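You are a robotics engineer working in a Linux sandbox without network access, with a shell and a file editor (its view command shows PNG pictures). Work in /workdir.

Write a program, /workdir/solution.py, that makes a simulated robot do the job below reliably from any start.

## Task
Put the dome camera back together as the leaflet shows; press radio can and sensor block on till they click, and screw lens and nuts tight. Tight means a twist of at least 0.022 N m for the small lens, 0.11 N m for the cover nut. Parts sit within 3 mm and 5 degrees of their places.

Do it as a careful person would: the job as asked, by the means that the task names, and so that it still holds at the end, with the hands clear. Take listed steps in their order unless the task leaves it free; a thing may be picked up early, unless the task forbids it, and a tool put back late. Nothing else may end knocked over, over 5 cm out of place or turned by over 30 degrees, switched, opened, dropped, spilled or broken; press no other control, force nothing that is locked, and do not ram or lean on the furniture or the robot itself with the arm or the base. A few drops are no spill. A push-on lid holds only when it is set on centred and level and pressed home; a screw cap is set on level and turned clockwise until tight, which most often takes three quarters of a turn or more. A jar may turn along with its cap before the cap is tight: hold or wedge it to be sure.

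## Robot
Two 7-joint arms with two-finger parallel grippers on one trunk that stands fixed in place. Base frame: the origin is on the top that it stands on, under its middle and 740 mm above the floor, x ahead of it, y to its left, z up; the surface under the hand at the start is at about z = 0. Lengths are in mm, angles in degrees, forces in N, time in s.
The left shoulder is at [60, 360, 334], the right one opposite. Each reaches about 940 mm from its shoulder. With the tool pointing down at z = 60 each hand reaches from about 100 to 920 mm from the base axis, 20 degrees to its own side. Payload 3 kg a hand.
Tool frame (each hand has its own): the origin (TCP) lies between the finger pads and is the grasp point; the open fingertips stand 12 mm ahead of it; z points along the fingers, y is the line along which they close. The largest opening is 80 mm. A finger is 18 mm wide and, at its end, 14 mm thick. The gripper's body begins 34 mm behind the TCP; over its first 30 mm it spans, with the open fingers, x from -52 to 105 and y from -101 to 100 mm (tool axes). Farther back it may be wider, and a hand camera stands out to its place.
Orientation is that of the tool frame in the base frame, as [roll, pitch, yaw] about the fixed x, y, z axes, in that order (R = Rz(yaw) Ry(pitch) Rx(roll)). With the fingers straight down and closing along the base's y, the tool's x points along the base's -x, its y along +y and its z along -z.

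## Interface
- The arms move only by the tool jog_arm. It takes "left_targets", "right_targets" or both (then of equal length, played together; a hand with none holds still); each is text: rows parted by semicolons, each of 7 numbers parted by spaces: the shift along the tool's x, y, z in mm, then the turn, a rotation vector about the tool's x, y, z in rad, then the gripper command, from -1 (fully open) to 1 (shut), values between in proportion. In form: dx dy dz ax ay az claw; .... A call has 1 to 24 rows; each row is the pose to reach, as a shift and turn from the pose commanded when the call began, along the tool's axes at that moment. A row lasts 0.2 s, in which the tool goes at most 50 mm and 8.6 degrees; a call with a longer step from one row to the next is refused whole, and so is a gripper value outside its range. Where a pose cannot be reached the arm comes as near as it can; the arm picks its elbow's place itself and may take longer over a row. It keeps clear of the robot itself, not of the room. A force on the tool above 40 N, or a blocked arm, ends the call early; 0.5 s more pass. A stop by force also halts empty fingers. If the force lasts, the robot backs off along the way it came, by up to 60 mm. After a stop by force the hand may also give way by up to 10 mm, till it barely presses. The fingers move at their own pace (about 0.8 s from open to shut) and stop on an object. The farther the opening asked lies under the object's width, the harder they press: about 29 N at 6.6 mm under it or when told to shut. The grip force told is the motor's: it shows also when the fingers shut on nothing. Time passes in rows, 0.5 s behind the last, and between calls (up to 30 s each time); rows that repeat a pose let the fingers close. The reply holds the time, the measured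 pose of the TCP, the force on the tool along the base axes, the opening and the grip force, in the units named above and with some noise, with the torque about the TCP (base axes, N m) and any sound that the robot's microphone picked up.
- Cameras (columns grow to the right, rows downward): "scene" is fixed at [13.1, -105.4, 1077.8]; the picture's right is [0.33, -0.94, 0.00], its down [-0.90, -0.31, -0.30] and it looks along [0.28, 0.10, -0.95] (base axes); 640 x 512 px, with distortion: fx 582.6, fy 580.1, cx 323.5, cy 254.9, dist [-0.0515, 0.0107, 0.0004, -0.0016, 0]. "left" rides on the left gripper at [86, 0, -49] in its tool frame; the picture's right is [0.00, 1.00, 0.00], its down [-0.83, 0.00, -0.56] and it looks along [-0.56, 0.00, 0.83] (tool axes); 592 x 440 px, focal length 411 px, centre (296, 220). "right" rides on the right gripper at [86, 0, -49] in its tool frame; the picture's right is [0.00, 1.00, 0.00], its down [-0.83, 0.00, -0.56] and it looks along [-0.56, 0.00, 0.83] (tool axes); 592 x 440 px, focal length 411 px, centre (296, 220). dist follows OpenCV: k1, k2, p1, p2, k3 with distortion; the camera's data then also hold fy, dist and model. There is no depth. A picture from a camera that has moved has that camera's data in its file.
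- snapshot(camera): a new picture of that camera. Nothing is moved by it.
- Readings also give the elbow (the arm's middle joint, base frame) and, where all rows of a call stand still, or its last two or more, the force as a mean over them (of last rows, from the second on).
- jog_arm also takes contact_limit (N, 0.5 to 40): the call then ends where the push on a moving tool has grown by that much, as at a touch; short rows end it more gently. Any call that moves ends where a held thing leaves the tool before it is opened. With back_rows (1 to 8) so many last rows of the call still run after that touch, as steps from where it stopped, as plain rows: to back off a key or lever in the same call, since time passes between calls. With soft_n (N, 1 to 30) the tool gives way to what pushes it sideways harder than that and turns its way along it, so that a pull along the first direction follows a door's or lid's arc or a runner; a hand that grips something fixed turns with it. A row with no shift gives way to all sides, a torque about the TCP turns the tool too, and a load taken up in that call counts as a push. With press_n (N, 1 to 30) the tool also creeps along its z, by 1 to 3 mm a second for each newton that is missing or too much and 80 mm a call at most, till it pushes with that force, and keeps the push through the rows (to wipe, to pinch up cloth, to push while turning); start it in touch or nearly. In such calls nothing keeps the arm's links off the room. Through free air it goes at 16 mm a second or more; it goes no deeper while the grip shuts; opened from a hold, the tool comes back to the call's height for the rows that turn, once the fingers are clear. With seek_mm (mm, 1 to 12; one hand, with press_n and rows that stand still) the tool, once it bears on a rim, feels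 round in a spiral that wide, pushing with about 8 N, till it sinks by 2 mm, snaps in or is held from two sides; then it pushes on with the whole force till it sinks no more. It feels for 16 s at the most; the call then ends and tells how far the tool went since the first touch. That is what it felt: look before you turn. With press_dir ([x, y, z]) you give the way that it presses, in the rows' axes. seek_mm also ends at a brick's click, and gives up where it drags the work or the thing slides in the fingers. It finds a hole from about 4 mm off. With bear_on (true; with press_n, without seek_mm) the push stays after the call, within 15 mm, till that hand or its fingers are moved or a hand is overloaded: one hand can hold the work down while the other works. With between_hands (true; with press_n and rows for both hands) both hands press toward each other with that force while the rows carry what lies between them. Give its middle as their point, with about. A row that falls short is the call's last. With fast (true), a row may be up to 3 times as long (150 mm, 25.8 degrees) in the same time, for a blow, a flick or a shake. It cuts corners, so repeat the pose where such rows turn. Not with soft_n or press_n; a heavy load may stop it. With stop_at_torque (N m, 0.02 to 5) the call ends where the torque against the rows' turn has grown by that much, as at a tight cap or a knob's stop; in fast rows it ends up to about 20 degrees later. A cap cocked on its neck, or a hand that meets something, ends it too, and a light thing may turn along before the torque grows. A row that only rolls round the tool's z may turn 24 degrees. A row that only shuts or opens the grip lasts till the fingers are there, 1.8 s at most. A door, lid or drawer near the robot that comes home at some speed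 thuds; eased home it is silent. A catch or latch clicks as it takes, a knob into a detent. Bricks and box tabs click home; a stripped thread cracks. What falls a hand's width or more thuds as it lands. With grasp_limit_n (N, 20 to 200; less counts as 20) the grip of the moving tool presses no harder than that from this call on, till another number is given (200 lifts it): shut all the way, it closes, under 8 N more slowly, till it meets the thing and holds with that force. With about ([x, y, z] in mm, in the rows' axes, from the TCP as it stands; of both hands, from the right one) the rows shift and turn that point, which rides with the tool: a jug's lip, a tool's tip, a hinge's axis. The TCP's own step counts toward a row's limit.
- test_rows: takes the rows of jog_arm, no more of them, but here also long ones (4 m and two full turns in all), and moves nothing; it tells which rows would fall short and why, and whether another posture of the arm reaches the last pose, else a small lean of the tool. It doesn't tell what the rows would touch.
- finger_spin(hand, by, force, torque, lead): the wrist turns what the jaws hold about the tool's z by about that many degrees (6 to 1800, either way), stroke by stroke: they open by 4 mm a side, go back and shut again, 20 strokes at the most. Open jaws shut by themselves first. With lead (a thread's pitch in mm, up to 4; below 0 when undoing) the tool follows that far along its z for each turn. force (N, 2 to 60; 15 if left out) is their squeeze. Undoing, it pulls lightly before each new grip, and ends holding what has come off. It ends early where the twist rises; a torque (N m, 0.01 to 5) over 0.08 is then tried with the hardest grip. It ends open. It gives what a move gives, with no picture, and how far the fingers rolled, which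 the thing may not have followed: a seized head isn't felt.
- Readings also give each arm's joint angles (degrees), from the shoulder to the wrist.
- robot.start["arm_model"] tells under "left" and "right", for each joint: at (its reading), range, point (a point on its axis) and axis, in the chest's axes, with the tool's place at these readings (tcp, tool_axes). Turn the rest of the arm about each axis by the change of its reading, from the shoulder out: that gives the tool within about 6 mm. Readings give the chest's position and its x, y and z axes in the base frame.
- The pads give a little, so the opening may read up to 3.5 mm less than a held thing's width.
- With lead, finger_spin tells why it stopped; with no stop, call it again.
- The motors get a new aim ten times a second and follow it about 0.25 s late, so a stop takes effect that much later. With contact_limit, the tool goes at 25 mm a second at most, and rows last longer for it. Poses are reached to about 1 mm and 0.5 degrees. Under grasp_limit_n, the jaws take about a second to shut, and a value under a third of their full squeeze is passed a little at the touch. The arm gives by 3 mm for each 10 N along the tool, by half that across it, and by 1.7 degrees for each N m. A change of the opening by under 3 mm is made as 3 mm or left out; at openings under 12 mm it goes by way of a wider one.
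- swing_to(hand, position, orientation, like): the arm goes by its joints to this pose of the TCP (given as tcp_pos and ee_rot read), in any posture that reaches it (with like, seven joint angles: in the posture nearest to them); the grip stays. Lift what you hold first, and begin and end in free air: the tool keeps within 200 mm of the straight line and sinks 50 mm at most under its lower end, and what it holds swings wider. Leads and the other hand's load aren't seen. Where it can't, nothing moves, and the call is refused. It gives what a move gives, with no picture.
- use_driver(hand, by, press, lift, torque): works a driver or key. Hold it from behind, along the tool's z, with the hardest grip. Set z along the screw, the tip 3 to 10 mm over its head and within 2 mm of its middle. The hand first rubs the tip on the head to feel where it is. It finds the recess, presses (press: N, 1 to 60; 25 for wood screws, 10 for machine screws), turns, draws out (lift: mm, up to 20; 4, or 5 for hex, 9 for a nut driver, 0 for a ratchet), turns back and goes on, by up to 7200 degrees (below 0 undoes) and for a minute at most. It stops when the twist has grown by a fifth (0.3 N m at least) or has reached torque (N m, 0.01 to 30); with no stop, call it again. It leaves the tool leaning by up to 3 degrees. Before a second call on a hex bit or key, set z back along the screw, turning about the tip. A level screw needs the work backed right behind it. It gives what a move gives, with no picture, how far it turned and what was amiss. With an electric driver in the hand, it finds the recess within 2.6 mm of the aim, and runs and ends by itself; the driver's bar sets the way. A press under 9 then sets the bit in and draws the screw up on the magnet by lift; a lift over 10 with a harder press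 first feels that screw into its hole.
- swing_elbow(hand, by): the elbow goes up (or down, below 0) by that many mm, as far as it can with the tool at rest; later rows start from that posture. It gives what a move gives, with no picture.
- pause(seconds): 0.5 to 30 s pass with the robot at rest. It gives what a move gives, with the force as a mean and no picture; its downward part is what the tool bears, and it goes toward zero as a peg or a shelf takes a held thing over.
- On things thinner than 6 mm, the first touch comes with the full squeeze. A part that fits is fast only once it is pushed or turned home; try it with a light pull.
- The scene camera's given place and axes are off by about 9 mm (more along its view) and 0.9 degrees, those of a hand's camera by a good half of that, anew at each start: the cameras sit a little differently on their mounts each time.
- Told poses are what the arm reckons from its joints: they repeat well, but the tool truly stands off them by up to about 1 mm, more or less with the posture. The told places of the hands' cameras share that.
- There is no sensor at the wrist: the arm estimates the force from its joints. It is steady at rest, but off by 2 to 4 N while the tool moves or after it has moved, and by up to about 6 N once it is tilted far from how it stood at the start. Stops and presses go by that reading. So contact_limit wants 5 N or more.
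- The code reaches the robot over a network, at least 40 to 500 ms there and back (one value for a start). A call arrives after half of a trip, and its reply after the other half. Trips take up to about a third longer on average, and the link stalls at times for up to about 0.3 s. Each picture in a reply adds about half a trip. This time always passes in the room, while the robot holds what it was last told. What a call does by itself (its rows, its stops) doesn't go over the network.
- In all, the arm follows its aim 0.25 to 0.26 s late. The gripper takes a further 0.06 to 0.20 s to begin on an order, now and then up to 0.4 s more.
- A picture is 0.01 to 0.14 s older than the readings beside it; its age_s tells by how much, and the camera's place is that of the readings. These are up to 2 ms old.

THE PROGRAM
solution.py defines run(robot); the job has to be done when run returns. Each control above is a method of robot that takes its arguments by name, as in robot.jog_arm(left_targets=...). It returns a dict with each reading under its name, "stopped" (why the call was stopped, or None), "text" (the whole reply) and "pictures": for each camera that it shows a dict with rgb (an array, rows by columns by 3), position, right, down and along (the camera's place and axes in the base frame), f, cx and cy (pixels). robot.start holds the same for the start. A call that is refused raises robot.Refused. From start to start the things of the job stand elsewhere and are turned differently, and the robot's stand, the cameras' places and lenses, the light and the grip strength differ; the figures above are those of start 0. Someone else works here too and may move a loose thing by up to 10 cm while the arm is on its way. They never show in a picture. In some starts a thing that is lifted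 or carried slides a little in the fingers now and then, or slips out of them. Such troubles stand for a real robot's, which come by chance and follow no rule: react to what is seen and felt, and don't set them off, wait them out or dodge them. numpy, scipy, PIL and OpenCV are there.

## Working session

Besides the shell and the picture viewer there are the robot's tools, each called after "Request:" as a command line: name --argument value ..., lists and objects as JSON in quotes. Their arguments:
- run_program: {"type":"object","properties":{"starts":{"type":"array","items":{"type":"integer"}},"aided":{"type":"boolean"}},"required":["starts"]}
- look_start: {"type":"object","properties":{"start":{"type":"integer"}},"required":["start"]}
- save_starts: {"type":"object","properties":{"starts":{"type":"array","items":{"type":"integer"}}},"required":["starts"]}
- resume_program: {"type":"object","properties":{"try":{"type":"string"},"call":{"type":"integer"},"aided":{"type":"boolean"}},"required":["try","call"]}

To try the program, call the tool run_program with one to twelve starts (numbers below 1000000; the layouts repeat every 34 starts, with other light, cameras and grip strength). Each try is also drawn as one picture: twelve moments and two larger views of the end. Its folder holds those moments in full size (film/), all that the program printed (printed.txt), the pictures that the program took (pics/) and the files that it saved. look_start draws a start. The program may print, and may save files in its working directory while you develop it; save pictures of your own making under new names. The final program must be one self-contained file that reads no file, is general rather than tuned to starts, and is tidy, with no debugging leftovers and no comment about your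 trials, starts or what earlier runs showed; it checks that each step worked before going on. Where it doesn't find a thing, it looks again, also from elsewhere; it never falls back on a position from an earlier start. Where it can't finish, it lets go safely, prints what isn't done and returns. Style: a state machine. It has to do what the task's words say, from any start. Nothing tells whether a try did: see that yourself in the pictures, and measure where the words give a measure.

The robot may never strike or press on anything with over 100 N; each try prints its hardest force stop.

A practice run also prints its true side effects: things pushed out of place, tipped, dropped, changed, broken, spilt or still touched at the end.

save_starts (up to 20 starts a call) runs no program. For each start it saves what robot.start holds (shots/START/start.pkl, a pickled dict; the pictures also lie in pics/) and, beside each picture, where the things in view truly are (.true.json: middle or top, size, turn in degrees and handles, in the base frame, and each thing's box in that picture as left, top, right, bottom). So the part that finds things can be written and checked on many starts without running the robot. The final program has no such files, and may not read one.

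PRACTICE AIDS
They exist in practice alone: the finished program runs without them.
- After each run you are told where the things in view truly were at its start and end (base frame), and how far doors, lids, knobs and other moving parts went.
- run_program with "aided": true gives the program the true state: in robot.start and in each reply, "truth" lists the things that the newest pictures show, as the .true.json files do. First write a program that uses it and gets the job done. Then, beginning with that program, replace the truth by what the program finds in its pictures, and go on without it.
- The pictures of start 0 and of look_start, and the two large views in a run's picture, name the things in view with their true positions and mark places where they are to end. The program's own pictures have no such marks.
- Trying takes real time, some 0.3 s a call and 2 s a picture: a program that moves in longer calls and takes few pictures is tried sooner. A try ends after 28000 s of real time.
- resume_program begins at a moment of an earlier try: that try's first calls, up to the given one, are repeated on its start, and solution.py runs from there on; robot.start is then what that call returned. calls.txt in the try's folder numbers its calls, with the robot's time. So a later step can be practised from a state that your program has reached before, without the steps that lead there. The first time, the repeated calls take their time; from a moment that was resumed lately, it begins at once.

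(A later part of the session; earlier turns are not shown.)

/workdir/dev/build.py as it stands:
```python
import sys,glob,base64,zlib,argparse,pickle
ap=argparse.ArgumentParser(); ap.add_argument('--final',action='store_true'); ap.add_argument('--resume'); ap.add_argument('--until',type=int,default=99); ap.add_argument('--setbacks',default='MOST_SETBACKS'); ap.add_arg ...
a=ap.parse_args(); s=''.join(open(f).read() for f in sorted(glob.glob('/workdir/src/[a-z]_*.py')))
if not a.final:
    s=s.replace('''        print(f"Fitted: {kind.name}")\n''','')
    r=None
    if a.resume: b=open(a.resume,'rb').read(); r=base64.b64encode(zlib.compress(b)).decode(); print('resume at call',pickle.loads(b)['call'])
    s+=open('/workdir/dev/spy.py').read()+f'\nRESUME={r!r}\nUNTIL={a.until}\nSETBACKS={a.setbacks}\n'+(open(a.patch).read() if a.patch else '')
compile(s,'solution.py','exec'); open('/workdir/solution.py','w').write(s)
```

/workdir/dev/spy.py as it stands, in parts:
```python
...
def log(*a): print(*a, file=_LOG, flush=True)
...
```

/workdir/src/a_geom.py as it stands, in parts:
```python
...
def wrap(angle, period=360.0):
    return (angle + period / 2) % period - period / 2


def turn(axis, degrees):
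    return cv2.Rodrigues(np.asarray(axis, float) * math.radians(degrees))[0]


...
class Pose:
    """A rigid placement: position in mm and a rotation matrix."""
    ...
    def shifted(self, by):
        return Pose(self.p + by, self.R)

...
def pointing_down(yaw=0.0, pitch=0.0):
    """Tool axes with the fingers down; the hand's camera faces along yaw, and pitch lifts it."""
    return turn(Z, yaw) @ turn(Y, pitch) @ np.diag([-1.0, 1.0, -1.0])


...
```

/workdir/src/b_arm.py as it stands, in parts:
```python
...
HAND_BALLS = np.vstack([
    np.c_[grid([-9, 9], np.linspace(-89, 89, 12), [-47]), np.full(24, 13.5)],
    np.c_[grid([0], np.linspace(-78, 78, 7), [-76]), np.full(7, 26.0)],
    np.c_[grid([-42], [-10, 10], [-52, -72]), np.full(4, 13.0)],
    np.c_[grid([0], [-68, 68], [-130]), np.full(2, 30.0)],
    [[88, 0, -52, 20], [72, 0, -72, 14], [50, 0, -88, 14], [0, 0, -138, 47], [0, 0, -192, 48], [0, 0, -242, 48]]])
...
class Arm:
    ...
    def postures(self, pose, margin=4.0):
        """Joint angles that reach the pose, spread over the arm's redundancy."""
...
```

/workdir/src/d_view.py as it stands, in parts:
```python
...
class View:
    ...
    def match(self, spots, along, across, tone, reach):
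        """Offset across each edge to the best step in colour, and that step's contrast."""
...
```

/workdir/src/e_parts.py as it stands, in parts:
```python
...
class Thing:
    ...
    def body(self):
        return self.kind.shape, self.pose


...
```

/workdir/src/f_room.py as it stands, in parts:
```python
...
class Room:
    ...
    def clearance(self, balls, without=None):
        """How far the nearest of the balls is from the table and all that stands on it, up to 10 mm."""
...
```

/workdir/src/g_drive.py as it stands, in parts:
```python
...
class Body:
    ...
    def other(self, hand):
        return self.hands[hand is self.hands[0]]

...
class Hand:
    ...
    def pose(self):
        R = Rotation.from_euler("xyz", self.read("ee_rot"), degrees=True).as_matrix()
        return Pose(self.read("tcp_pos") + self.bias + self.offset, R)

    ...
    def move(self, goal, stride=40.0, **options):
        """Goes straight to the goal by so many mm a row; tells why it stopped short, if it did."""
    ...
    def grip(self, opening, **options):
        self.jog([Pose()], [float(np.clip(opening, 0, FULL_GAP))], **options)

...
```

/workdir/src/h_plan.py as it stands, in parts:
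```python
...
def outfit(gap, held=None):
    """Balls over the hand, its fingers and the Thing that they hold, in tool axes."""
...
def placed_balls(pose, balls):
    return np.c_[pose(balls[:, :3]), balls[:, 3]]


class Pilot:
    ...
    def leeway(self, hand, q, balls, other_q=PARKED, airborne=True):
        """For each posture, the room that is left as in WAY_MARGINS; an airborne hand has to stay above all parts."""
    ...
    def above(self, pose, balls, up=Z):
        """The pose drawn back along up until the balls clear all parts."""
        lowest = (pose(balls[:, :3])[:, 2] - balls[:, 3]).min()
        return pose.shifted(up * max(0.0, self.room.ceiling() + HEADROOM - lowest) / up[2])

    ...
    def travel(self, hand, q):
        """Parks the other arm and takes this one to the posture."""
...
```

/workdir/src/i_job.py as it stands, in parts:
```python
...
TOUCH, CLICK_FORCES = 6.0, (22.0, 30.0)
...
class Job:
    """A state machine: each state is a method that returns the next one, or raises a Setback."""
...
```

```bash
cd /workdir/dev; cat /tmp/t8.txt | cut -c1-250; for r in 4 9; do grep -E "^[A-Z_]+ |identify|recognised|SETBACK|plan|PIC|grasp_limit_n': 200" ../runs/020_start$r/log.txt | awk '/CHOOSE .cover nut/{f=1} f' | sed -E "s/array//g; s/ r\[[^]]*\]//; s/ T\[[^]]*\]//; s/ F\[[^]]*\]//" | grep -v "^[A-Z]" | cut -c1-170 | head -48; echo; done
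```

```text
0 8  r34 (desic l t23 c253) (power r t10 c19) r36 r61 (brass l t0 c48) r30 l60 r152 l65 l23 l49 r24 r22 l40 l140 - -
1 8  l26 (desic r t0 c32) l43 l34 r179 (brass r t0 c31) l32 l27 l28 l94 l83 l142 l20 l21 (dome  r t0 c17) (cover l t0 c134) - -
2 10  l59 (desic l t24 c46) (power r t0 c69) (brass r t90 c102) r42 l228 r32 l65 l69 r32 l20 l52 l20 l22 r222 l21 - -
3 10  r32 r30 (power r t0 c88) r42 r36 (brass l t0 c80) r29 r78 r166 l22 l21 r45 r22 r20 l32 r250 - -
4 7  l32 (desic l t36 c33) r49 r40 r104 r183 r31 l25 l89 l21 l20 l45 l22 l20 r42 l21 - -
5 6  l29 r44 (power l t11 c87) r124 r48 r181 r39 l77 l25 l20 l15 l40 l17 l19 l23 (cover l t41 c16) - -
6 8  l39 (desic r t0 c52) (power l t11 c27) (brass l t90 c31) r54 l205 l70 l25 l48 l24 l30 l47 l24 l29 r100 r259 - -
7 18  l76 l145 (power r t0 c90) l36 (brass l t0 c56) (brass r t0 c65) r30 l26 l47 l24 l25 l51 r23 r22 r37 (cover r t0 c72) - -
8 12  l32 (desic l t0 c293) (power r t0 c17) (brass l t0 c85) (brass r t0 c70) (brass l t0 c21) r31 l27 r71 l22 l21 l49 l21 l22 l35 (cover r t0 c69) - -
9 7  l32 l27 (power r t13 c23) r38 r105 r141 r32 l27 l77 l22 l21 r48 l20 r22 l26 l21 - -
10 17  r33 r305 (power r t15 c48) r38 r35 (brass l t0 c21) r30 r23 l160 (small r t0 c26) l26 r46 r22 r20 l32 l192 - -
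11 15  r30 r237 (power r t0 c95) (brass r t90 c31) r35 l243 r30 r23 r34 l22 l22 (lens  l t25 c96) r21 r19 r48 (cover r t0 c84) - -
12 15  l53 r143 (power l t0 c54) (brass l t0 c121) r46 r158 r34 l66 r78 l23 l20 l45 l22 l19 l46 l20 - -
13 16  l33 l111 (power l t0 c142) r138 l50 r139 r30 r24 l33 l24 l23 l48 r22 r22 r44 l128 - -
14 20  l35 l253 r99 l40 l50 (brass r t0 c40) l69 l28 l104 l23 l30 l48 l29 l27 r87 l78 - -
15 19  l31 r35 (power r t10 c25) r38 (brass l t0 c72) r138 r30 l23 l29 r26 l20 l46 l18 l23 r31 l113 - -
16 15  l34 (desic l t0 c216) (power r t0 c198) (brass l t0 c78) - - r37 l30 - l27 l21 l47 l24 l23 r44 l24 (cover l t20 c22) (cover r t0 c54)
17 20  l34 (desic r t0 c164) (power r t15 c77) (brass r t0 c101) l94 l226 r150 l27 l31 l24 l74 r189 l20 l19 (dome  l t0 c22) (cover r t90 c237) - -
18 18  l34 [desiccant block NONE [166. 324.   6.] t0] (power r t0 c78) l43 r38 r56 r30 l25 l47 l23 l20 l46 r23 r22 l36 l22 - -
19 16  l33 (desic l t0 c25) (power r t12 c40) r41 (brass r t90 c44) r199 r33 (senso r t0 c120) l32 l23 l20 l45 l23 l18 r25 l19 - -
20 21  l33 r72 (power l t12 c28) (brass r t0 c64) (brass r t0 c59) r142 r32 l65 l141 l23 l19 l44 l23 l19 l30 r255 - -
21 7  r30 (desic l t0 c104) (power l t13 c76) r39 r34 r182 r30 r61 r34 l24 l24 l50 r21 r19 l38 (cover l t19 c26) - -
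22 7  l32 (desic r t0 c26) r115 l39 r42 r165 r32 l24 l32 r30 l20 r92 l22 l20 r115 l123 - -
23 7  l74 (desic l t90 c184) (power r t17 c17) l35 (brass r t90 c60) r141 r31 l124 l75 r32 l24 l49 l25 r21 r85 l24 - -
24 9  r32 (desic r t0 c140) r195 r40 r36 - r30 r23 l52 r49 l29 l54 r20 l29 r38 r253 [cover nut NONE [123. -10.   7.] t0] -
25 8  l31 l104 l171 l145 r137 l206 l33 l25 l129 l38 l85 l49 r152 l20 (dome  r t0 c19) (cover r t0 c73) - -
26 10  l26 (desic l t90 c45) (power r t15 c32) l37 l35 l202 l32 l19 (radio l t0 c90) l18 l85 l43 l17 l15 (dome  r t0 c29) (cover r t0 c74) - -
27 9  l32 r33 (power r t13 c23) l40 r40 r218 r31 l24 l71 r31 l20 r48 l23 r22 l29 l95 - -
28 6  l32 r52 (power r t9 c31) r41 r142 r225 r34 l25 l73 l82 l22 (lens  r t33 c88) l25 r23 r101 l21 - -
29 7  r29 (desic l t0 c98) (power r t10 c13) r39 r53 (brass r t0 c59) r30 r21 l152 l23 l24 l49 r20 r18 r47 l23 - -
30 11  l32 (desic r t0 c48) [power board NONE [131. -34.  15.] t17] (brass r t0 c121) l223 (brass r t0 c37) r155 l20 l71 l20 l72 l108 l20 l20 r213 r303 - -
31 6  l31 (desic l t0 c309) (power r t10 c63) (brass r t90 c33) r48 r148 r31 l27 l75 l21 l19 l44 l23 r22 r83 (cover r t0 c57) - -
32 7  l32 (desic l t19 c146) r111 l40 l85 l233 l34 l99 l28 l22 l85 l42 l18 l19 (dome  r t0 c18) (cover r t0 c93) - -
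33 8  r32 r53 (power r t13 c41) (brass l t0 c47) r35 (brass l t0 c38) r30 l34 r139 l25 l24 r47 r24 r21 l31 (cover l t20 c70) - -
  PIC v108
  identify cover nut 1 [ 243.59 -391.11    8.  ] y0.5 t0.0 1.12
  recognised True cover nut [ 243.59 -391.11    8.  ] y0.5 t0.0 1.12
  plan ('right', True, 238, 19.8, 204, ([ 243.59, -391.11,   24.5 ]), ([ 0.,  0., -1.]), 12, ([360.91, -55.14,  72.47]), ([ 0.,  0., -1.]))
  PIC v109
  recognised True cover nut [ 242.26 -390.45    8.  ] y0.5 t0.0 0.74
  plan ('right', True, 244, 19.8, 193, ([ 242.26, -390.45,   24.5 ]), ([ 0.,  0., -1.]), 24, ([360.91, -55.14,  72.47]), ([ 0.,  0., -1.]))
  #691 1266.0 jog_a r {'grasp_limit_n': 200} p[ 242.1 -390.2  112.8] g0.0/19.3 
  SETBACK the fingers did not close on the cover nut
  PIC v110
  identify cover nut 1 [ 100.28 -199.76   -0.  ] y0.0 t0.0 1.25
  recognised True cover nut [ 100.28 -199.76   -0.  ] y0.0 t0.0 1.25
  plan ('right', True, 257, 19.8, 227, ([ 100.28, -199.76,   16.5 ]), ([ 0.,  0., -1.]), 10, ([360.91, -55.14,  72.47]), ([ 0.,  0., -1.]))
  PIC v111
  recognised True cover nut [ 101.2  -199.13    4.49] y-0.0 t1.7 0.76
  plan ('right', True, 264, 19.8, 211, ([ 101.2 , -199.13,   20.99]), ([ 0.,  0., -1.]), 24, ([360.91, -55.14,  72.47]), ([ 0.,  0., -1.]))
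  #712 1305.6 jog_a r {'grasp_limit_n': 200} p[ 101.2 -199.6  108.7] g0.0/17.8 
  SETBACK the fingers did not close on the cover nut
  PIC v112
  identify cover nut 1 [ 272.43 -279.76    8.  ] y40.1 t0.0 1.02
  recognised True cover nut [ 272.43 -279.76    8.  ] y40.1 t0.0 1.02
  plan ('left', True, 18, 19.8, 4, ([ 272.43, -279.76,   24.5 ]), ([ 0.,  0., -1.]), 7, ([360.91, -55.14,  72.47]), ([ 0.,  0., -1.]))
  PIC v113
  recognised True cover nut [ 272.12 -279.39    8.  ] y40.1 t0.0 0.82
  plan ('left', True, 13, 19.8, 2, ([ 272.12, -279.39,   24.5 ]), ([ 0.,  0., -1.]), 5, ([360.91, -55.14,  72.47]), ([ 0.,  0., -1.]))
  #730 1339.9 jog_a l {'grasp_limit_n': 200} p[ 272.6 -279.    24.4] g18.7/24.9 
  PIC v114
  #754 1420.9 jog_a l {'grasp_limit_n': 200} p[360.4 -54.4  77.2] g25.0/0.0 
  PIC v115
  PIC v116
  identify cover nut 1 [  98.65 -196.99    1.54] y-13.5 t20.5 0.91
  identify cover nut 1 [ 100.77 -201.06   -0.  ] y0.0 t0.0 0.69
  recognised True cover nut [ 100.77 -201.06   -0.  ] y0.0 t0.0 0.69
  plan ('right', True, 265, 19.8, 230, ([ 100.77, -201.06,   16.5 ]), ([ 0.,  0., -1.]), 13, ([264.66,  -5.84,  72.47]), ([ 0.,  0., -1.]))
  PIC v117
  recognised True cover nut [ 100.87 -201.91    0.01] y0.0 t0.0 0.69
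  plan ('right', True, 266, 19.8, 214, ([ 100.87, -201.91,   16.51]), ([ 0.,  0., -1.]), 24, ([264.66,  -5.84,  72.47]), ([ 0.,  0., -1.]))
  #784 1504.0 jog_a r {'grasp_limit_n': 200} p[ 100.7 -202.3  110.4] g0.0/19.0 
  SETBACK the fingers did not close on the cover nut
  PIC v118
  identify cover nut 1 [ 243.74 -391.07    8.  ] y-0.0 t0.0 1.14
  recognised True cover nut [ 243.74 -391.07    8.  ] y-0.0 t0.0 1.14
  plan ('right', True, 238, 19.8, 204, ([ 243.74, -391.07,   24.5 ]), ([ 0.,  0., -1.]), 13, ([264.66,  -5.84,  72.47]), ([ 0.,  0., -1.]))
  SETBACK the right arm fell short
  PIC v119
  identify cover nut 1 [ 243.85 -391.16    8.  ] y-0.0 t0.0 1.21
  recognised True cover nut [ 243.85 -391.16    8.  ] y-0.0 t0.0 1.21
  plan ('right', True, 238, 19.8, 203, ([ 243.85, -391.16,   24.5 ]), ([ 0.,  0., -1.]), 13, ([264.66,  -5.84,  72.47]), ([ 0.,  0., -1.]))

  PIC v102
  identify cover nut 1 [ 234.16 -323.94    9.97] y0.4 t11.3 1.24
  PIC v103
  identify cover nut 2 [ 232.09 -323.08    7.99] y-0.0 t0.0 0.87
  recognised True cover nut [ 232.09 -323.08    7.99] y-0.0 t0.0 0.87
  plan ('right', True, 249, 19.8, 215, ([ 232.09, -323.08,   24.49]), ([ 0.,  0., -1.]), 13, ([362.3 , -55.15,  72.55]), ([ 0.,  0., -1.]))
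  PIC v104
  recognised True cover nut [ 232.41 -322.97    8.  ] y0.0 t0.0 0.82
  plan ('right', True, 251, 19.8, 200, ([ 232.41, -322.97,   24.5 ]), ([ 0.,  0., -1.]), 23, ([362.3 , -55.15,  72.55]), ([ 0.,  0., -1.]))
  #680 1022.8 jog_a r {'grasp_limit_n': 200} p[ 232.5 -323.5  109.7] g0.0/20.7 
  SETBACK the fingers did not close on the cover nut
  PIC v105
  identify cover nut 1 [ 197.29 -218.4     8.  ] y18.1 t0.0 1.04
  recognised True cover nut [ 197.29 -218.4     8.  ] y18.1 t0.0 1.04
  plan ('left', True, 23, 19.8, 12, ([ 197.29, -218.4 ,   24.5 ]), ([ 0.,  0., -1.]), 4, ([362.3 , -55.15,  72.55]), ([ 0.,  0., -1.]))
  PIC v106
  recognised True cover nut [ 197.39 -217.79    7.99] y18.1 t0.0 0.88
  plan ('left', True, 9, 19.8, 2, ([ 197.39, -217.79,   24.49]), ([ 0.,  0., -1.]), 3, ([362.3 , -55.15,  72.55]), ([ 0.,  0., -1.]))
  #698 1053.2 jog_a l {'grasp_limit_n': 200} p[ 197.1 -217.4   24.3] g19.0/27.1 
  PIC v107
  #722 1127.5 jog_a l {'grasp_limit_n': 200} p[361.9 -54.8  77.1] g25.5/0.1 
  PIC v108
  PIC v109
  identify cover nut 1 [ 152.59 -196.74    0.  ] y24.0 t0.0 1.36
  recognised True cover nut [ 152.59 -196.74    0.  ] y24.0 t0.0 1.36
  plan ('left', True, 53, 19.8, 31, ([ 152.59, -196.74,   16.5 ]), ([ 0.,  0., -1.]), 13, ([265.98,  -6.7 ,  72.55]), ([ 0.,  0., -1.]))
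  PIC v110
  recognised True cover nut [ 152.26 -196.47   -0.  ] y24.0 t0.0 0.8
  plan ('left', True, 30, 19.8, 21, ([ 152.26, -196.47,   16.5 ]), ([ 0.,  0., -1.]), 4, ([265.98,  -6.7 ,  72.55]), ([ 0.,  0., -1.]))
  #745 1186.5 jog_a l {'grasp_limit_n': 200} p[ 151.7 -196.2   16.8] g19.0/27.1 
  PIC v111
  #769 1261.0 jog_a l {'grasp_limit_n': 200} p[265.9  -6.2  77.8] g25.2/0.0 
  PIC v112
  PIC v113
  identify cover nut 1 [ 231.91 -323.5     8.  ] y-0.0 t0.0 1.04
  recognised True cover nut [ 231.91 -323.5     8.  ] y-0.0 t0.0 1.04
  plan ('left', True, 305, 19.8, 271, ([ 231.91, -323.5 ,   24.5 ]), ([ 0.,  0., -1.]), 9, ([ 266.68, -106.29,   72.55]), ([ 0.,  0., -1.]))
  SETBACK the left arm finds no free way
  PIC v114
  identify cover nut 1 [ 231.9  -323.46    8.  ] y-23.3 t0.0 1.04
  recognised True cover nut [ 231.9  -323.46    8.  ] y-23.3 t0.0 1.04
  plan ('left', True, 316, 19.8, 282, ([ 231.9 , -323.46,   24.5 ]), ([ 0.,  0., -1.]), 9, ([ 266.68, -106.29,   72.55]), ([ 0.,  0., -1.]))
  SETBACK the left arm finds no free way
  PIC v115
  identify cover nut 1 [ 233.82 -323.81    8.65] y0.0 t8.4 1.24
  PIC v116
  identify cover nut 2 [ 232.18 -323.37    7.99] y-0.0 t0.0 0.84
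  recognised True cover nut [ 232.18 -323.37    7.99] y-0.0 t0.0 0.84
```

```bash
cd /workdir/dev; cat > ln.sh <<'E'
#!/bin/bash
# ln.sh run from-call to-call
awk -v a="  #$2 " -v b=$3 '{if(match($0,/^  #[0-9]+/)){n=substr($0,4,RLENGTH-3)+0}} n>=A&&n<=b' A=$2 /workdir/runs/$1/log.txt | sed -E "s/; the commanded pose is now the measured one//; s/stopped in row ([0-9]+) \([a-z ]*\):/row \1/; s/array//g; s/'contact_limit'/cl/; s/the force on the tool changed by as much as was asked/TOUCH/; s/'(left|right) joints allow[^]]*\],? ?//; s/'head pan, tilt': \[[^]]*\],? ?//" | grep -v "pause" | if [ -z "$FULL" ]; then sed -E "s/ r\[[^]]*\]//; s/ T\[[^]]*\]//"; else cat; fi | cut -c1-${W:-230}
E
chmod +x ln.sh; W=420 ./ln.sh 020_start4 678 695; W=420 ./ln.sh 020_start9 672 681; grep -B7 "fell short" ../runs/020_start9/log.txt | cut -c1-330 | head -24
```

```text
  #678 1246.0 swing r  p[ 550.6 -302.3  283. ] F[-1.3, -1.5, -2.6] g79.9/0.0 
  !! swing_to it found no way there; nothing moved
  #679 1248.0 swing r  p[ 418.3 -363.6  161.5] F[-0.8, -0.9, -0.7] g79.9/0.1 
  !! swing_to it found no way there; nothing moved
  #680 1249.7 swing r  p[ 332.8 -382.1  128. ] F[-0.1, -0.5, 0.1] g79.9/0.1 
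  !! swing_to it found no way there; nothing moved
  #681 1252.2 jog_a r  p[ 243.4 -391.6  114.6] F[-0.5, -2.1, -0.9] g79.9/0.1 
  PIC v109
  recognised True cover nut [ 242.26 -390.45    8.  ] y0.5 t0.0 0.74
  plan ('right', True, 244, 19.8, 193, ([ 242.26, -390.45,   24.5 ]), ([ 0.,  0., -1.]), 24, ([360.91, -55.14,  72.47]), ([ 0.,  0., -1.]))
PICK [cover nut] real 1347
  !! swing_to it found no way there; nothing moved
  #684 1257.1 jog_a r  p[ 242.2 -391.   114.7] F[-0.4, -2.3, -1.0] g79.9/0.1 
  #685 1258.7 jog_a r  p[ 242.  -390.3  114.2] F[-0.5, -2.4, -1.3] g29.9/0.1 
  #686 1259.8 jog_a r  p[ 242.1 -390.3  112.9] F[-0.6, -2.4, -1.0] g29.9/0.1 {'right hand out of reach, approached as far as the arm can': "row 1 (row 1: the arm would meet the robot's body; short by 12.0 mm and 0.0 degrees)"}
  #687 1260.8 jog_a r {cl: 6.0} p[ 242.1 -390.2  112.9] F[-0.6, -2.3, -1.0] g29.9/0.1 {'right hand out of reach, approached as far as the arm can': "row 1 (row 1: the arm would meet the robot's body; short by 5.0 mm and 0.0 degrees)"}
  #688 1262.1 jog_a r {cl: 6.0} p[ 242.1 -390.2  112.8] F[-0.7, -2.5, -1.1] g29.9/0.2 {'right hand out of reach, approached as far as the arm can': "row 2 (row 2: the arm would meet the robot's body; short by 6.0 mm and 0.0 degrees)"}
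  #689 1263.4 jog_a r {cl: 6.0} p[ 242.1 -390.2  112.9] F[-0.6, -2.5, -1.1] g29.9/0.1 {'right hand out of reach, approached as far as the arm can': "row 2 (row 2: the arm would meet the robot's body; short by 6.0 mm and 0.0 degrees)"}
  #691 1266.0 jog_a r {'grasp_limit_n': 200} p[ 242.1 -390.2  112.8] F[-0.5, -2.5, -0.9] g0.0/19.3 
  SETBACK the fingers did not close on the cover nut
RECOVER [cover nut] real 1355
  #692 1267.8 jog_a r  p[ 242.1 -390.3  112.8] F[-0.7, -2.5, -1.0] g7.9/0.0 
  #693 1269.2 jog_a r  p[ 242.1 -389.9  124.8] F[-0.1, -1.3, -1.6] g7.9/0.3 
  #694 1271.1 jog_a r  p[ 242.2 -389.9  124.6] F[0.1, -1.5, -1.4] g79.6/0.0 
CHOOSE [cover nut] real 1358
INSPECT [cover nut] real 1358
  #695 1275.8 swing r  p[ 174.  -155.5  182.6] F[0.4, 0.2, -1.2] g79.6/0.0 
  PIC v104
  recognised True cover nut [ 232.41 -322.97    8.  ] y0.0 t0.0 0.82
  plan ('right', True, 251, 19.8, 200, ([ 232.41, -322.97,   24.5 ]), ([ 0.,  0., -1.]), 23, ([362.3 , -55.15,  72.55]), ([ 0.,  0., -1.]))
PICK [cover nut] real 1171
  #674 1017.3 jog_a r  p[ 232.4 -323.5  114.3] F[1.4, 0.5, 0.9] g29.6/0.0 
  #675 1018.1 jog_a r  p[ 232.5 -323.6  113.4] F[1.4, -0.1, 1.0] g29.6/0.1 {'right hand out of reach, approached as far as the arm can': "row 1 (row 1: the arm would meet the robot's body; short by 12.0 mm and 0.0 degrees)"}
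  #676 1018.9 jog_a r {cl: 6.0} p[ 232.5 -323.6  113.4] F[1.4, -0.1, 0.9] g29.6/0.2 {'right hand out of reach, approached as far as the arm can': "row 1 (row 1: the arm would meet the robot's body; short by 4.0 mm and 0.0 degrees)"}
  #677 1020.0 jog_a r {cl: 6.0} p[ 232.5 -323.5  109.7] F[0.1, -0.6, 1.6] g29.6/0.1 {'right hand out of reach, approached as far as the arm can': "row 3 (row 3: the arm would meet the robot's body; short by 6.0 mm and 0.0 degrees)"}
  #678 1020.8 jog_a r {cl: 6.0} p[ 232.5 -323.5  109.7] F[0.1, -0.6, 1.7] g29.6/0.0 {'right hand out of reach, approached as far as the arm can': "row 1 (row 1: the arm would meet the robot's body; short by 3.0 mm and 0.0 degrees)"}
  #680 1022.8 jog_a r {'grasp_limit_n': 200} p[ 232.5 -323.5  109.7] F[0.1, -0.6, 1.6] g0.0/20.7 
  SETBACK the fingers did not close on the cover nut
RECOVER [cover nut] real 1178
  #681 1024.3 jog_a r  p[ 232.5 -323.5  109.7] F[0.1, -0.6, 1.6] g8.2/0.1 
  #872 1471.5 swing r  p[ 514.8 -177.5  283.4] r[126.3, -15.4, 124.6] F[0.8, -0.9, 0.9] T[-0.36, 0.46, 0.01] g79.9/0.0 
  !! swing_to it found no way there; nothing moved
  #873 1472.7 swing r  p[ 397.5 -257.1  161.5] r[153.6, -12.7, 101.2] F[2.2, -0.9, 0.8] T[-0.07, 0.5, -0.01] g79.9/0.2 
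  !! swing_to it found no way there; nothing moved
  #874 1473.8 swing r  p[ 318.1 -293.9  126.9] r[167.0, -7.3, 91.8] F[1.0, -0.1, 0.5] T[-0.17, 0.16, -0.16] g79.9/0.0 
  !! swing_to it found no way there; nothing moved
  #875 1475.0 jog_a r  p[ 254.4 -315.7  117.5] r[176.6, -2.3, 85.9] F[0.7, 0.9, 0.6] T[-0.18, 0.18, -0.12] g79.9/0.0 {'right hand out of reach, approached as far as the arm can': "row 3 (row 3: the arm would meet the robot's body; short by 24.0 mm and 4.0 degrees)"}
  SETBACK the right arm fell short
--
  #906 1539.5 swing r  p[ 515.1 -176.9  284.8] r[126.4, -15.0, 124.6] F[0.9, 0.2, -0.1] T[-0.3, 0.41, 0.05] g79.9/0.1 
  !! swing_to it found no way there; nothing moved
  #907 1540.7 swing r  p[ 397.4 -257.4  162.7] r[153.3, -12.8, 101.5] F[0.8, -0.2, -0.1] T[-0.19, 0.34, -0.15] g79.9/0.1 
  !! swing_to it found no way there; nothing moved
  #908 1541.8 swing r  p[ 317.9 -293.9  127.4] r[166.8, -7.2, 92.0] F[2.0, 0.4, 0.4] T[-0.26, 0.39, -0.21] g79.9/0.0 
  !! swing_to it found no way there; nothing moved
  #909 1543.0 jog_a r  p[ 254.5 -315.7  118.7] r[176.5, -2.0, 86.5] F[2.0, 1.5, 0.5] T[-0.34, 0.34, -0.09] g79.9/0.0 {'right hand out of reach, approached as far as the arm can': "row 3 (row 3: the arm would meet the robot's body; short by 24.0 mm and 4.0 degrees)"}
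  SETBACK the right arm fell short
--
  #919 1570.5 swing r  p[ 497.9 -191.5  412.6] r[163.2, -75.0, 1.3] F[0.7, -1.5, 0.5] T[-0.42, 0.3, 0.05] g79.9/0.1 
  !! swing_to it found no way there; nothing moved
  #920 1572.0 swing r  p[ 426.6 -263.1  199.7] r[141.9, -21.6, 53.4] F[0.2, -0.1, 0.5] T[-0.32, 0.33, -0.04] g79.9/0.1 
  !! swing_to it found no way there; nothing moved
  #921 1573.2 swing r  p[ 335.8 -296.5  134.9] r[158.7, -4.0, 69.3] F[1.5, -0.2, 1.4] T[-0.17, 0.42, -0.12] g79.9/0.2 
  !! swing_to it found no way there; nothing moved
```

```bash
cd /workdir/dev; tail -3 ../runs/020_start9/calls.txt | cut -c1-400; grep -h "would meet" ../runs/0*/log.txt | grep -o "the arm would meet[a-z' ]*" | sort | uniq -c; grep -h "out of reach" ../runs/0*/log.txt | grep -v "robot's body" | cut -c1-400 | head -5; python3 - <<'E'
import re,glob
for f in sorted(glob.glob('../runs/02*/log.txt')+glob.glob('../runs/018*/log.txt')):
    via=None; done=None
    for l in open(f):
        if l.startswith('   via'): via=l.strip()
        if l.startswith('  plan'): plan=l[7:45]
        if 'would meet' in l and via!=done: done=via; print(f[8:-8],plan,l[2:75],via[via.index('to'):])
E
```

```text
931 1599.1 s swing_to
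932 1600.2 s swing_to
933 1601.5 s jog_arm
     88 the arm would meet the robot's body
018_start22 ('right', True, 267, 19.8, 215, array( #654 1134.8 jog_a r  p[ 222.4 -383.4  111.3] r[179.8, 0.0, -44.1] F[-2.4, to [56. 53. 22. 78.  6. 48. 95.]
020_start2 ('left', False, 506, np.float64(16.5), #312 519.9 jog_a l  p[184.2 213.4  95.5] r[179.1, 23.0, 21.3] F[0.3, 0.8, to [   8.   15.   13.  157. -154.  -29.   16.]
020_start23 ('left', False, 527, np.float64(30.0), #109 234.3 jog_a l  p[192.6 327.7  98.9] r[-179.8, 12.2, 4.5] F[-0.8, 0.7 to [  64.    9.  -70.  164. -155.  -27.  -11.]
020_start23 ('left', False, 288, np.float64(30.0), #125 267.8 jog_a l {'contact_limit': 6.0} p[185.8 320.6  24.2] r[179.6, - to [ 61.  36.  17. 106.   0.  32. -56.]
020_start4 ('right', True, 244, 19.8, 193, array( #686 1259.8 jog_a r  p[ 242.1 -390.3  112.9] r[180.0, 0.1, 16.0] F[-0.6,  to [ 84.  22.  -0. 128.   0.  31. -17.]
020_start4 ('right', True, 264, 19.8, 211, array( #707 1299.0 jog_a r  p[ 101.3 -199.4  112.8] r[179.9, -0.3, 90.1] F[0.3,  to [134. -11. -48. 168. 157. -20.  19.]
020_start4 ('right', True, 266, 19.8, 214, array( #779 1497.5 jog_a r  p[ 100.8 -202.2  110.4] r[-179.9, 0.1, 44.7] F[0.2,  to [ 35. -40.   0.  85.   0. 100.   0.]
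020_start4 ('right', True, 376, 19.8, 212, array( #1037 2114.7 jog_a r  p[ 100.1 -199.6  112.5] r[179.7, 0.0, 113.9] F[0.6, to [134. -11. -48. 168. 157. -20.  -5.]
020_start4 ('right', False, 330, np.float64(19.8) #1061 2168.8 jog_a r {'contact_limit': 6.0} p[ 108.  -198.2   19.3] r[-17 to [ 35. -40.   0.  85.   0. 100.   0.]
020_start9 ('right', True, 249, 19.8, 215, array( #671 1013.1 jog_a r  p[ 241.5 -319.5  116.1] r[178.5, 0.6, 150.4] F[1.5,  to [ 57.  39.  17. 100.  -0.  36. -60.]
020_start9 ('right', True, 362, 19.8, 199, array( #805 1346.6 jog_a r  p[ 232.7 -323.3  112. ] r[-179.9, -0.1, 0.0] F[0.1,  to [ 57.  39.  17. 100.  -0.  36. -60.]
020_start9 ('right', True, 452, 19.8, 305, array( #875 1475.0 jog_a r  p[ 254.4 -315.7  117.5] r[176.6, -2.3, 85.9] F[0.7,  to [ 57.  39.  17. 100.  -0.  36. -61.]
020_start9 ('right', True, 453, 19.8, 314, array( #922 1574.8 jog_a r  p[ 256.1 -317.4  119.4] r[174.8, -0.2, 85.0] F[-0.3, to [ -54.  -10.   56.  167. -156.  -21. -111.]
```

```bash
cd /workdir/dev; cat > p_self.py <<'E'
def run(robot):
    _N['model'] = robot.start['arm_model']; J = _N['job'] = Job(robot)
    st = J.wake
    while st != J.choose: st = st()
    rng = np.random.default_rng(int(abs(J.room.board.p[1])*100)); D = []; P = J.pilot
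    def rec(hand, kind):
        L = J.body.reading; why = ' '.join(str(v) for k, v in L.items() if 'out of reach' in k)
        D.append((hand.name, kind, hand.q, J.body.other(hand).q, hand.gap, why)); pickle.dump((_N['model'], L['chest position'], L['chest axes'], D), open('self.pkl', 'wb')); return why
    for hand, own in ((1,1),(0,1),(0,0),(1,0)):
      hand = J.body.hands[hand]; S = (hand if own else J.body.other(hand)).arm.shoulder; n = 0
      for k in range(400):
        if n >= (22 if own else 9) or time.time()-_N['t0'] > 1500: break
        az = rng.uniform(-50, 85)*-np.sign(S[1]); u = turn(Z, az) @ X
        R = pointing_down(rng.uniform(0, 360), rng.choice([0, 0, 0, 12, 24, -12, 36]))
        start = P.above(Pose(S*(1,1,0) + u*rng.uniform(250, 300), R), outfit(30))
        q = hand.arm.postures(start, 10)
        if not len(q): continue
        q = q[P.leeway(hand, q, outfit(80)).min(1) > 10]
        tw = np.abs(q[:, 4]) > 100; q = q[tw if own and rng.random() < 0.6 else ~tw]
        if not len(q): continue
        q = q[np.argsort(np.abs(wrap(q[:, 4], 180)) + 0.3*np.abs(q[:, 2]))[:10]]; q = q[rng.integers(len(q))]
        try:
            P.travel(hand, q); hand.grip(30); n += 1; rec(hand, own)
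            z = rng.choice([22, 22, 40, 70]); down = hand.pose.shifted((z - hand.pose.p[2])*Z)
            def free(p): return J.room.clearance(placed_balls(p, outfit(30)[len(HAND_BALLS):])) > 2 and J.room.clearance(placed_balls(p, HAND_BALLS[(p(HAND_BALLS[:, :3]) - S)[:, :2].__pow__(2).sum(1) > 130**2])) > 2
            while down.p[2] < 100 and not all(free(down.shifted(-d*u)) for d in range(0, 121, 10)): down = down.shifted(10*Z)
            path = [hand.pose, down]; hand.move(down, 20)
            if not rec(hand, own):
                for d in (40, 80, 120):
                    hand.move(down.shifted(-d*u), 8, contact_limit=15) if 0 else hand.move(down.shifted(-d*u), 8)
                    if rec(hand, own): break
                hand.move(down, 30)
            hand.move(path[0], 30)
        except Setback as e: log('SETBACK', e)
    print(len(D), sum('body' in d[-1] for d in D))
E
python3 build.py --patch p_self.py
```

```text
(no output)
```

Request:
run_program --starts '[1,9,14,22]' --aided true

```text
start 1: the program ran to its end; ended at 1056 s after 576 calls; force stops 0; side effects: none; picture: runs/021_start1/film.png
truly, at the start (base frame, mm): power board middle [281.0, -15.0, 15.0], turned -42.0 degrees; desiccant block middle [195.0, 84.0, 14.0], turned -162.0 degrees; small loudspeaker middle [444.0, -151.0, 14.0], turned -47.0 degrees; brass spacer middle [183.0, -147.0, 10.0], turned -170.0 degrees; brass spacer middle [154.0, 71.0, 10.0], turned -160.0 degrees; brass spacer middle [291.0, 213.0, 18.0], turned 43.0 degrees; camera mainboard middle [339.0, 100.0, 20.0], turned -90.0 degrees; infrared ring middle [245.0, -290.0, 18.0], turned -90.0 degrees; lens hood middle [310.0, -399.0, 13.0], turned -122.0 degrees; black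 liner middle [385.0, -300.0, 20.0], turned -90.0 degrees; clear bubble middle [466.0, -291.0, 27.0], turned -100.0 degrees; dome cover middle [462.0, -500.0, 30.0], turned 119.0 degrees; radio can middle [367.0, -27.0, 14.0], turned -124.0 degrees; sensor block middle [471.0, 63.0, 19.0], turned -63.0 degrees; small lens middle [337.0, 211.0, 17.0], turned -22.0 degrees; cover nut middle [149.0, -246.0, 7.0], turned -133.0 degrees
truly, at the end (base frame, mm): power board middle [281.0, -15.0, 15.0], turned -42.0 degrees; desiccant block middle [195.0, 84.0, 14.0], turned -162.0 degrees; small loudspeaker middle [444.0, -151.0, 14.0], turned -47.0 degrees; brass spacer middle [183.0, -147.0, 10.0], turned -170.0 degrees; brass spacer middle [154.0, 71.0, 10.0], turned -160.0 degrees; brass spacer middle [291.0, 213.0, 18.0], turned 43.0 degrees; camera mainboard middle [339.0, 100.0, 20.0], turned -90.0 degrees; infrared ring middle [245.0, -290.0, 18.0], turned -90.0 degrees; black liner middle [385.0, -300.0, 20.0], turned -90.0 degrees; clear bubble middle [466.0, -291.0, 27.0], turned -100.0 degrees; dome cover middle [462.0, -500.0, 30.0], turned 119.0 degrees; radio can middle [367.0, -27.0, 14.0], turned -124.0 degrees; sensor block middle [471.0, 63.0, 19.0], turned -63.0 degrees; small lens middle [337.0, 211.0, 17.0], turned -22.0 degrees; cover nut middle [149.0, -246.0, 7.0], turned -133.0 degrees; dome base middle [300.0, -155.0, 38.0], turned -90.0 degrees
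268 46

start 9: the program ran to its end; ended at 1028 s after 583 calls; force stops 12, the hardest at 47 N; side effects: none; picture: runs/021_start9/film.png
truly, at the start (base frame, mm): power board middle [177.0, 70.0, 12.0], turned -71.0 degrees; desiccant block middle [192.0, -109.0, 14.0], turned 81.0 degrees; small loudspeaker middle [465.0, -115.0, 14.0], turned 129.0 degrees; brass spacer middle [237.0, 55.0, 18.0], turned -17.0 degrees; brass spacer middle [128.0, 134.0, 10.0], turned 7.0 degrees; brass spacer middle [312.0, 310.0, 18.0], turned 26.0 degrees; camera mainboard middle [339.0, 200.0, 20.0], turned -90.0 degrees; infrared ring middle [245.0, -190.0, 18.0], turned -90.0 degrees; lens hood middle [501.0, -333.0, 13.0], turned 44.0 degrees; black liner middle [440.0, -20.0, 20.0], turned -152.0 degrees; clear bubble middle [470.0, -200.0, 27.0], turned -90.0 degrees; dome cover middle [385.0, -345.0, 30.0], turned -90.0 degrees; radio can middle [479.0, 127.0, 14.0], turned -60.0 degrees; sensor block middle [356.0, 96.0, 19.0], turned -14.0 degrees; small lens middle [493.0, 232.0, 17.0], turned 98.0 degrees; cover nut middle [197.0, -217.0, 15.0], turned 139.0 degrees
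truly, at the end (base frame, mm): power board middle [176.0, 70.0, 12.0], turned -71.0 degrees; desiccant block middle [192.0, -109.0, 14.0], turned 81.0 degrees; small loudspeaker middle [465.0, -115.0, 14.0], turned 129.0 degrees; brass spacer middle [237.0, 55.0, 18.0], turned -17.0 degrees; brass spacer middle [128.0, 134.0, 10.0], turned 7.0 degrees; brass spacer middle [312.0, 310.0, 18.0], turned 26.0 degrees; camera mainboard middle [339.0, 200.0, 20.0], turned -90.0 degrees; infrared ring middle [245.0, -190.0, 18.0], turned -90.0 degrees; black liner middle [440.0, -20.0, 20.0], turned -152.0 degrees; dome cover middle [231.0, -316.0, 30.0], turned -83.0 degrees; radio can middle [479.0, 127.0, 14.0], turned -60.0 degrees; sensor block middle [356.0, 96.0, 19.0], turned -14.0 degrees; small lens middle [493.0, 232.0, 17.0], turned 98.0 degrees; cover nut middle [197.0, -217.0, 15.0], turned 139.0 degrees; cover nut middle [152.0, -195.0, 7.0], turned -118.0 degrees; cover nut middle [149.0, -346.0, 10.0], turned 106.0 degrees
268 49

start 14: the program ran to its end; ended at 1172 s after 571 calls; force stops 0; side effects: none; picture: runs/021_start14/film.png
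truly, at the start (base frame, mm): power board middle [141.0, 165.0, 7.0], turned -124.0 degrees; desiccant block middle [110.0, 87.0, 6.0], turned -42.0 degrees; small loudspeaker middle [415.0, -89.0, 14.0], turned 138.0 degrees; brass spacer middle [174.0, -203.0, 10.0], turned 10.0 degrees; brass spacer middle [173.0, -34.0, 10.0], turned -79.0 degrees; brass spacer middle [206.0, 250.0, 18.0], turned 118.0 degrees; camera mainboard middle [339.0, 150.0, 20.0], turned -90.0 degrees; infrared ring middle [245.0, -240.0, 18.0], turned -90.0 degrees; lens hood middle [317.0, 7.0, 13.0], turned -5.0 degrees; black liner middle [385.0, -250.0, 20.0], turned -90.0 degrees; clear bubble middle [475.0, -178.0, 27.0], turned 96.0 degrees; dome cover middle [439.0, -446.0, 30.0], turned 138.0 degrees; radio can middle [499.0, 82.0, 14.0], turned -86.0 degrees; sensor block middle [466.0, -22.0, 19.0], turned -158.0 degrees; small lens middle [487.0, 171.0, 17.0], turned 109.0 degrees; cover nut middle [284.0, -318.0, 15.0], turned 164.0 degrees
truly, at the end (base frame, mm): power board middle [141.0, 165.0, 7.0], turned -124.0 degrees; desiccant block middle [110.0, 87.0, 6.0], turned -42.0 degrees; small loudspeaker middle [415.0, -89.0, 14.0], turned 138.0 degrees; brass spacer middle [206.0, 250.0, 18.0], turned 118.0 degrees; camera mainboard middle [339.0, 150.0, 20.0], turned -90.0 degrees; infrared ring middle [245.0, -240.0, 18.0], turned -90.0 degrees; lens hood middle [317.0, 7.0, 13.0], turned -5.0 degrees; black liner middle [385.0, -250.0, 20.0], turned -90.0 degrees; clear bubble middle [475.0, -178.0, 27.0], turned 96.0 degrees; radio can middle [499.0, 82.0, 14.0], turned -86.0 degrees; sensor block middle [466.0, -22.0, 19.0], turned -158.0 degrees; small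 lens middle [487.0, 171.0, 17.0], turned 109.0 degrees; dome base middle [300.0, -106.0, 38.0], turned -90.0 degrees; green kit board middle [355.0, -105.0, 10.0], turned -90.0 degrees
266 58

start 22: the program ran to its end; ended at 1062 s after 562 calls; force stops 0; side effects: none; picture: runs/021_start22/film.png
truly, at the start (base frame, mm): power board middle [157.0, 183.0, 7.0], turned -114.0 degrees; desiccant block middle [276.0, 52.0, 14.0], turned -111.0 degrees; small loudspeaker middle [477.0, 94.0, 14.0], turned -92.0 degrees; brass spacer middle [176.0, -122.0, 10.0], turned -117.0 degrees; brass spacer middle [201.0, 109.0, 18.0], turned -7.0 degrees; brass spacer middle [219.0, 272.0, 18.0], turned -30.0 degrees; camera mainboard middle [339.0, 200.0, 20.0], turned -90.0 degrees; infrared ring middle [245.0, -190.0, 18.0], turned -90.0 degrees; lens hood middle [518.0, -314.0, 13.0], turned 160.0 degrees; black liner middle [385.0, -200.0, 20.0], turned -90.0 degrees; clear bubble middle [466.0, -139.0, 27.0], turned 1.0 degrees; dome cover middle [384.0, -403.0, 30.0], turned 21.0 degrees; radio can middle [403.0, 88.0, 14.0], turned 140.0 degrees; sensor block middle [443.0, -48.0, 19.0], turned -45.0 degrees; small lens middle [366.0, 286.0, 17.0], turned 30.0 degrees; cover nut middle [114.0, -136.0, 7.0], turned -114.0 degrees
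truly, at the end (base frame, mm): power board middle [157.0, 183.0, 7.0], turned -114.0 degrees; desiccant block middle [276.0, 52.0, 14.0], turned -111.0 degrees; small loudspeaker middle [477.0, 94.0, 14.0], turned -92.0 degrees; brass spacer middle [201.0, 109.0, 18.0], turned -7.0 degrees; brass spacer middle [219.0, 272.0, 18.0], turned -30.0 degrees; camera mainboard middle [339.0, 200.0, 20.0], turned -90.0 degrees; black liner middle [385.0, -200.0, 20.0], turned -90.0 degrees; clear bubble middle [466.0, -139.0, 27.0], turned 1.0 degrees; dome cover middle [384.0, -403.0, 30.0], turned 21.0 degrees; radio can middle [403.0, 88.0, 14.0], turned 140.0 degrees; sensor block middle [443.0, -48.0, 19.0], turned -45.0 degrees; small lens middle [366.0, 286.0, 17.0], turned 30.0 degrees; cover nut middle [114.0, -136.0, 7.0], turned -114.0 degrees; dome base middle [300.0, -55.0, 38.0], turned -90.0 degrees; green kit board middle [355.0, -55.0, 10.0], turned -90.0 degrees; dome camera leaflet middle [625.0, -55.0, 133.0], turned -90.0 degrees
270 52
```

```bash
cd /workdir; ls; ls runs | tail -20; wc -l src/*; ls runs/021_start1 | head -20
```

```text
dev
pics
runs
shots
solution.py
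src
src_old1
src_old2
start0
summ.py
011_start4
012_start1
013_start1
014_start1
015_start1
016_start1
017_start1
018_start1
018_start14
018_start22
018_start4
019_start1
020_start2
020_start23
020_start4
020_start9
021_start1
021_start14
021_start22
021_start9
   91 src/a_geom.py
  115 src/b_arm.py
  165 src/c_shapes.py
  225 src/d_view.py
  161 src/e_parts.py
  265 src/f_room.py
  158 src/g_drive.py
  291 src/h_plan.py
  558 src/i_job.py
 2029 total
calls.txt
film
film.png
log.txt
pics
printed.txt
self.pkl
solution.py
v001.pkl
v002.pkl
v003.pkl
v004.pkl
v005.pkl
v006.pkl
v007.pkl
v008.pkl
v009.pkl
v010.pkl
v011.pkl
v012.pkl
```

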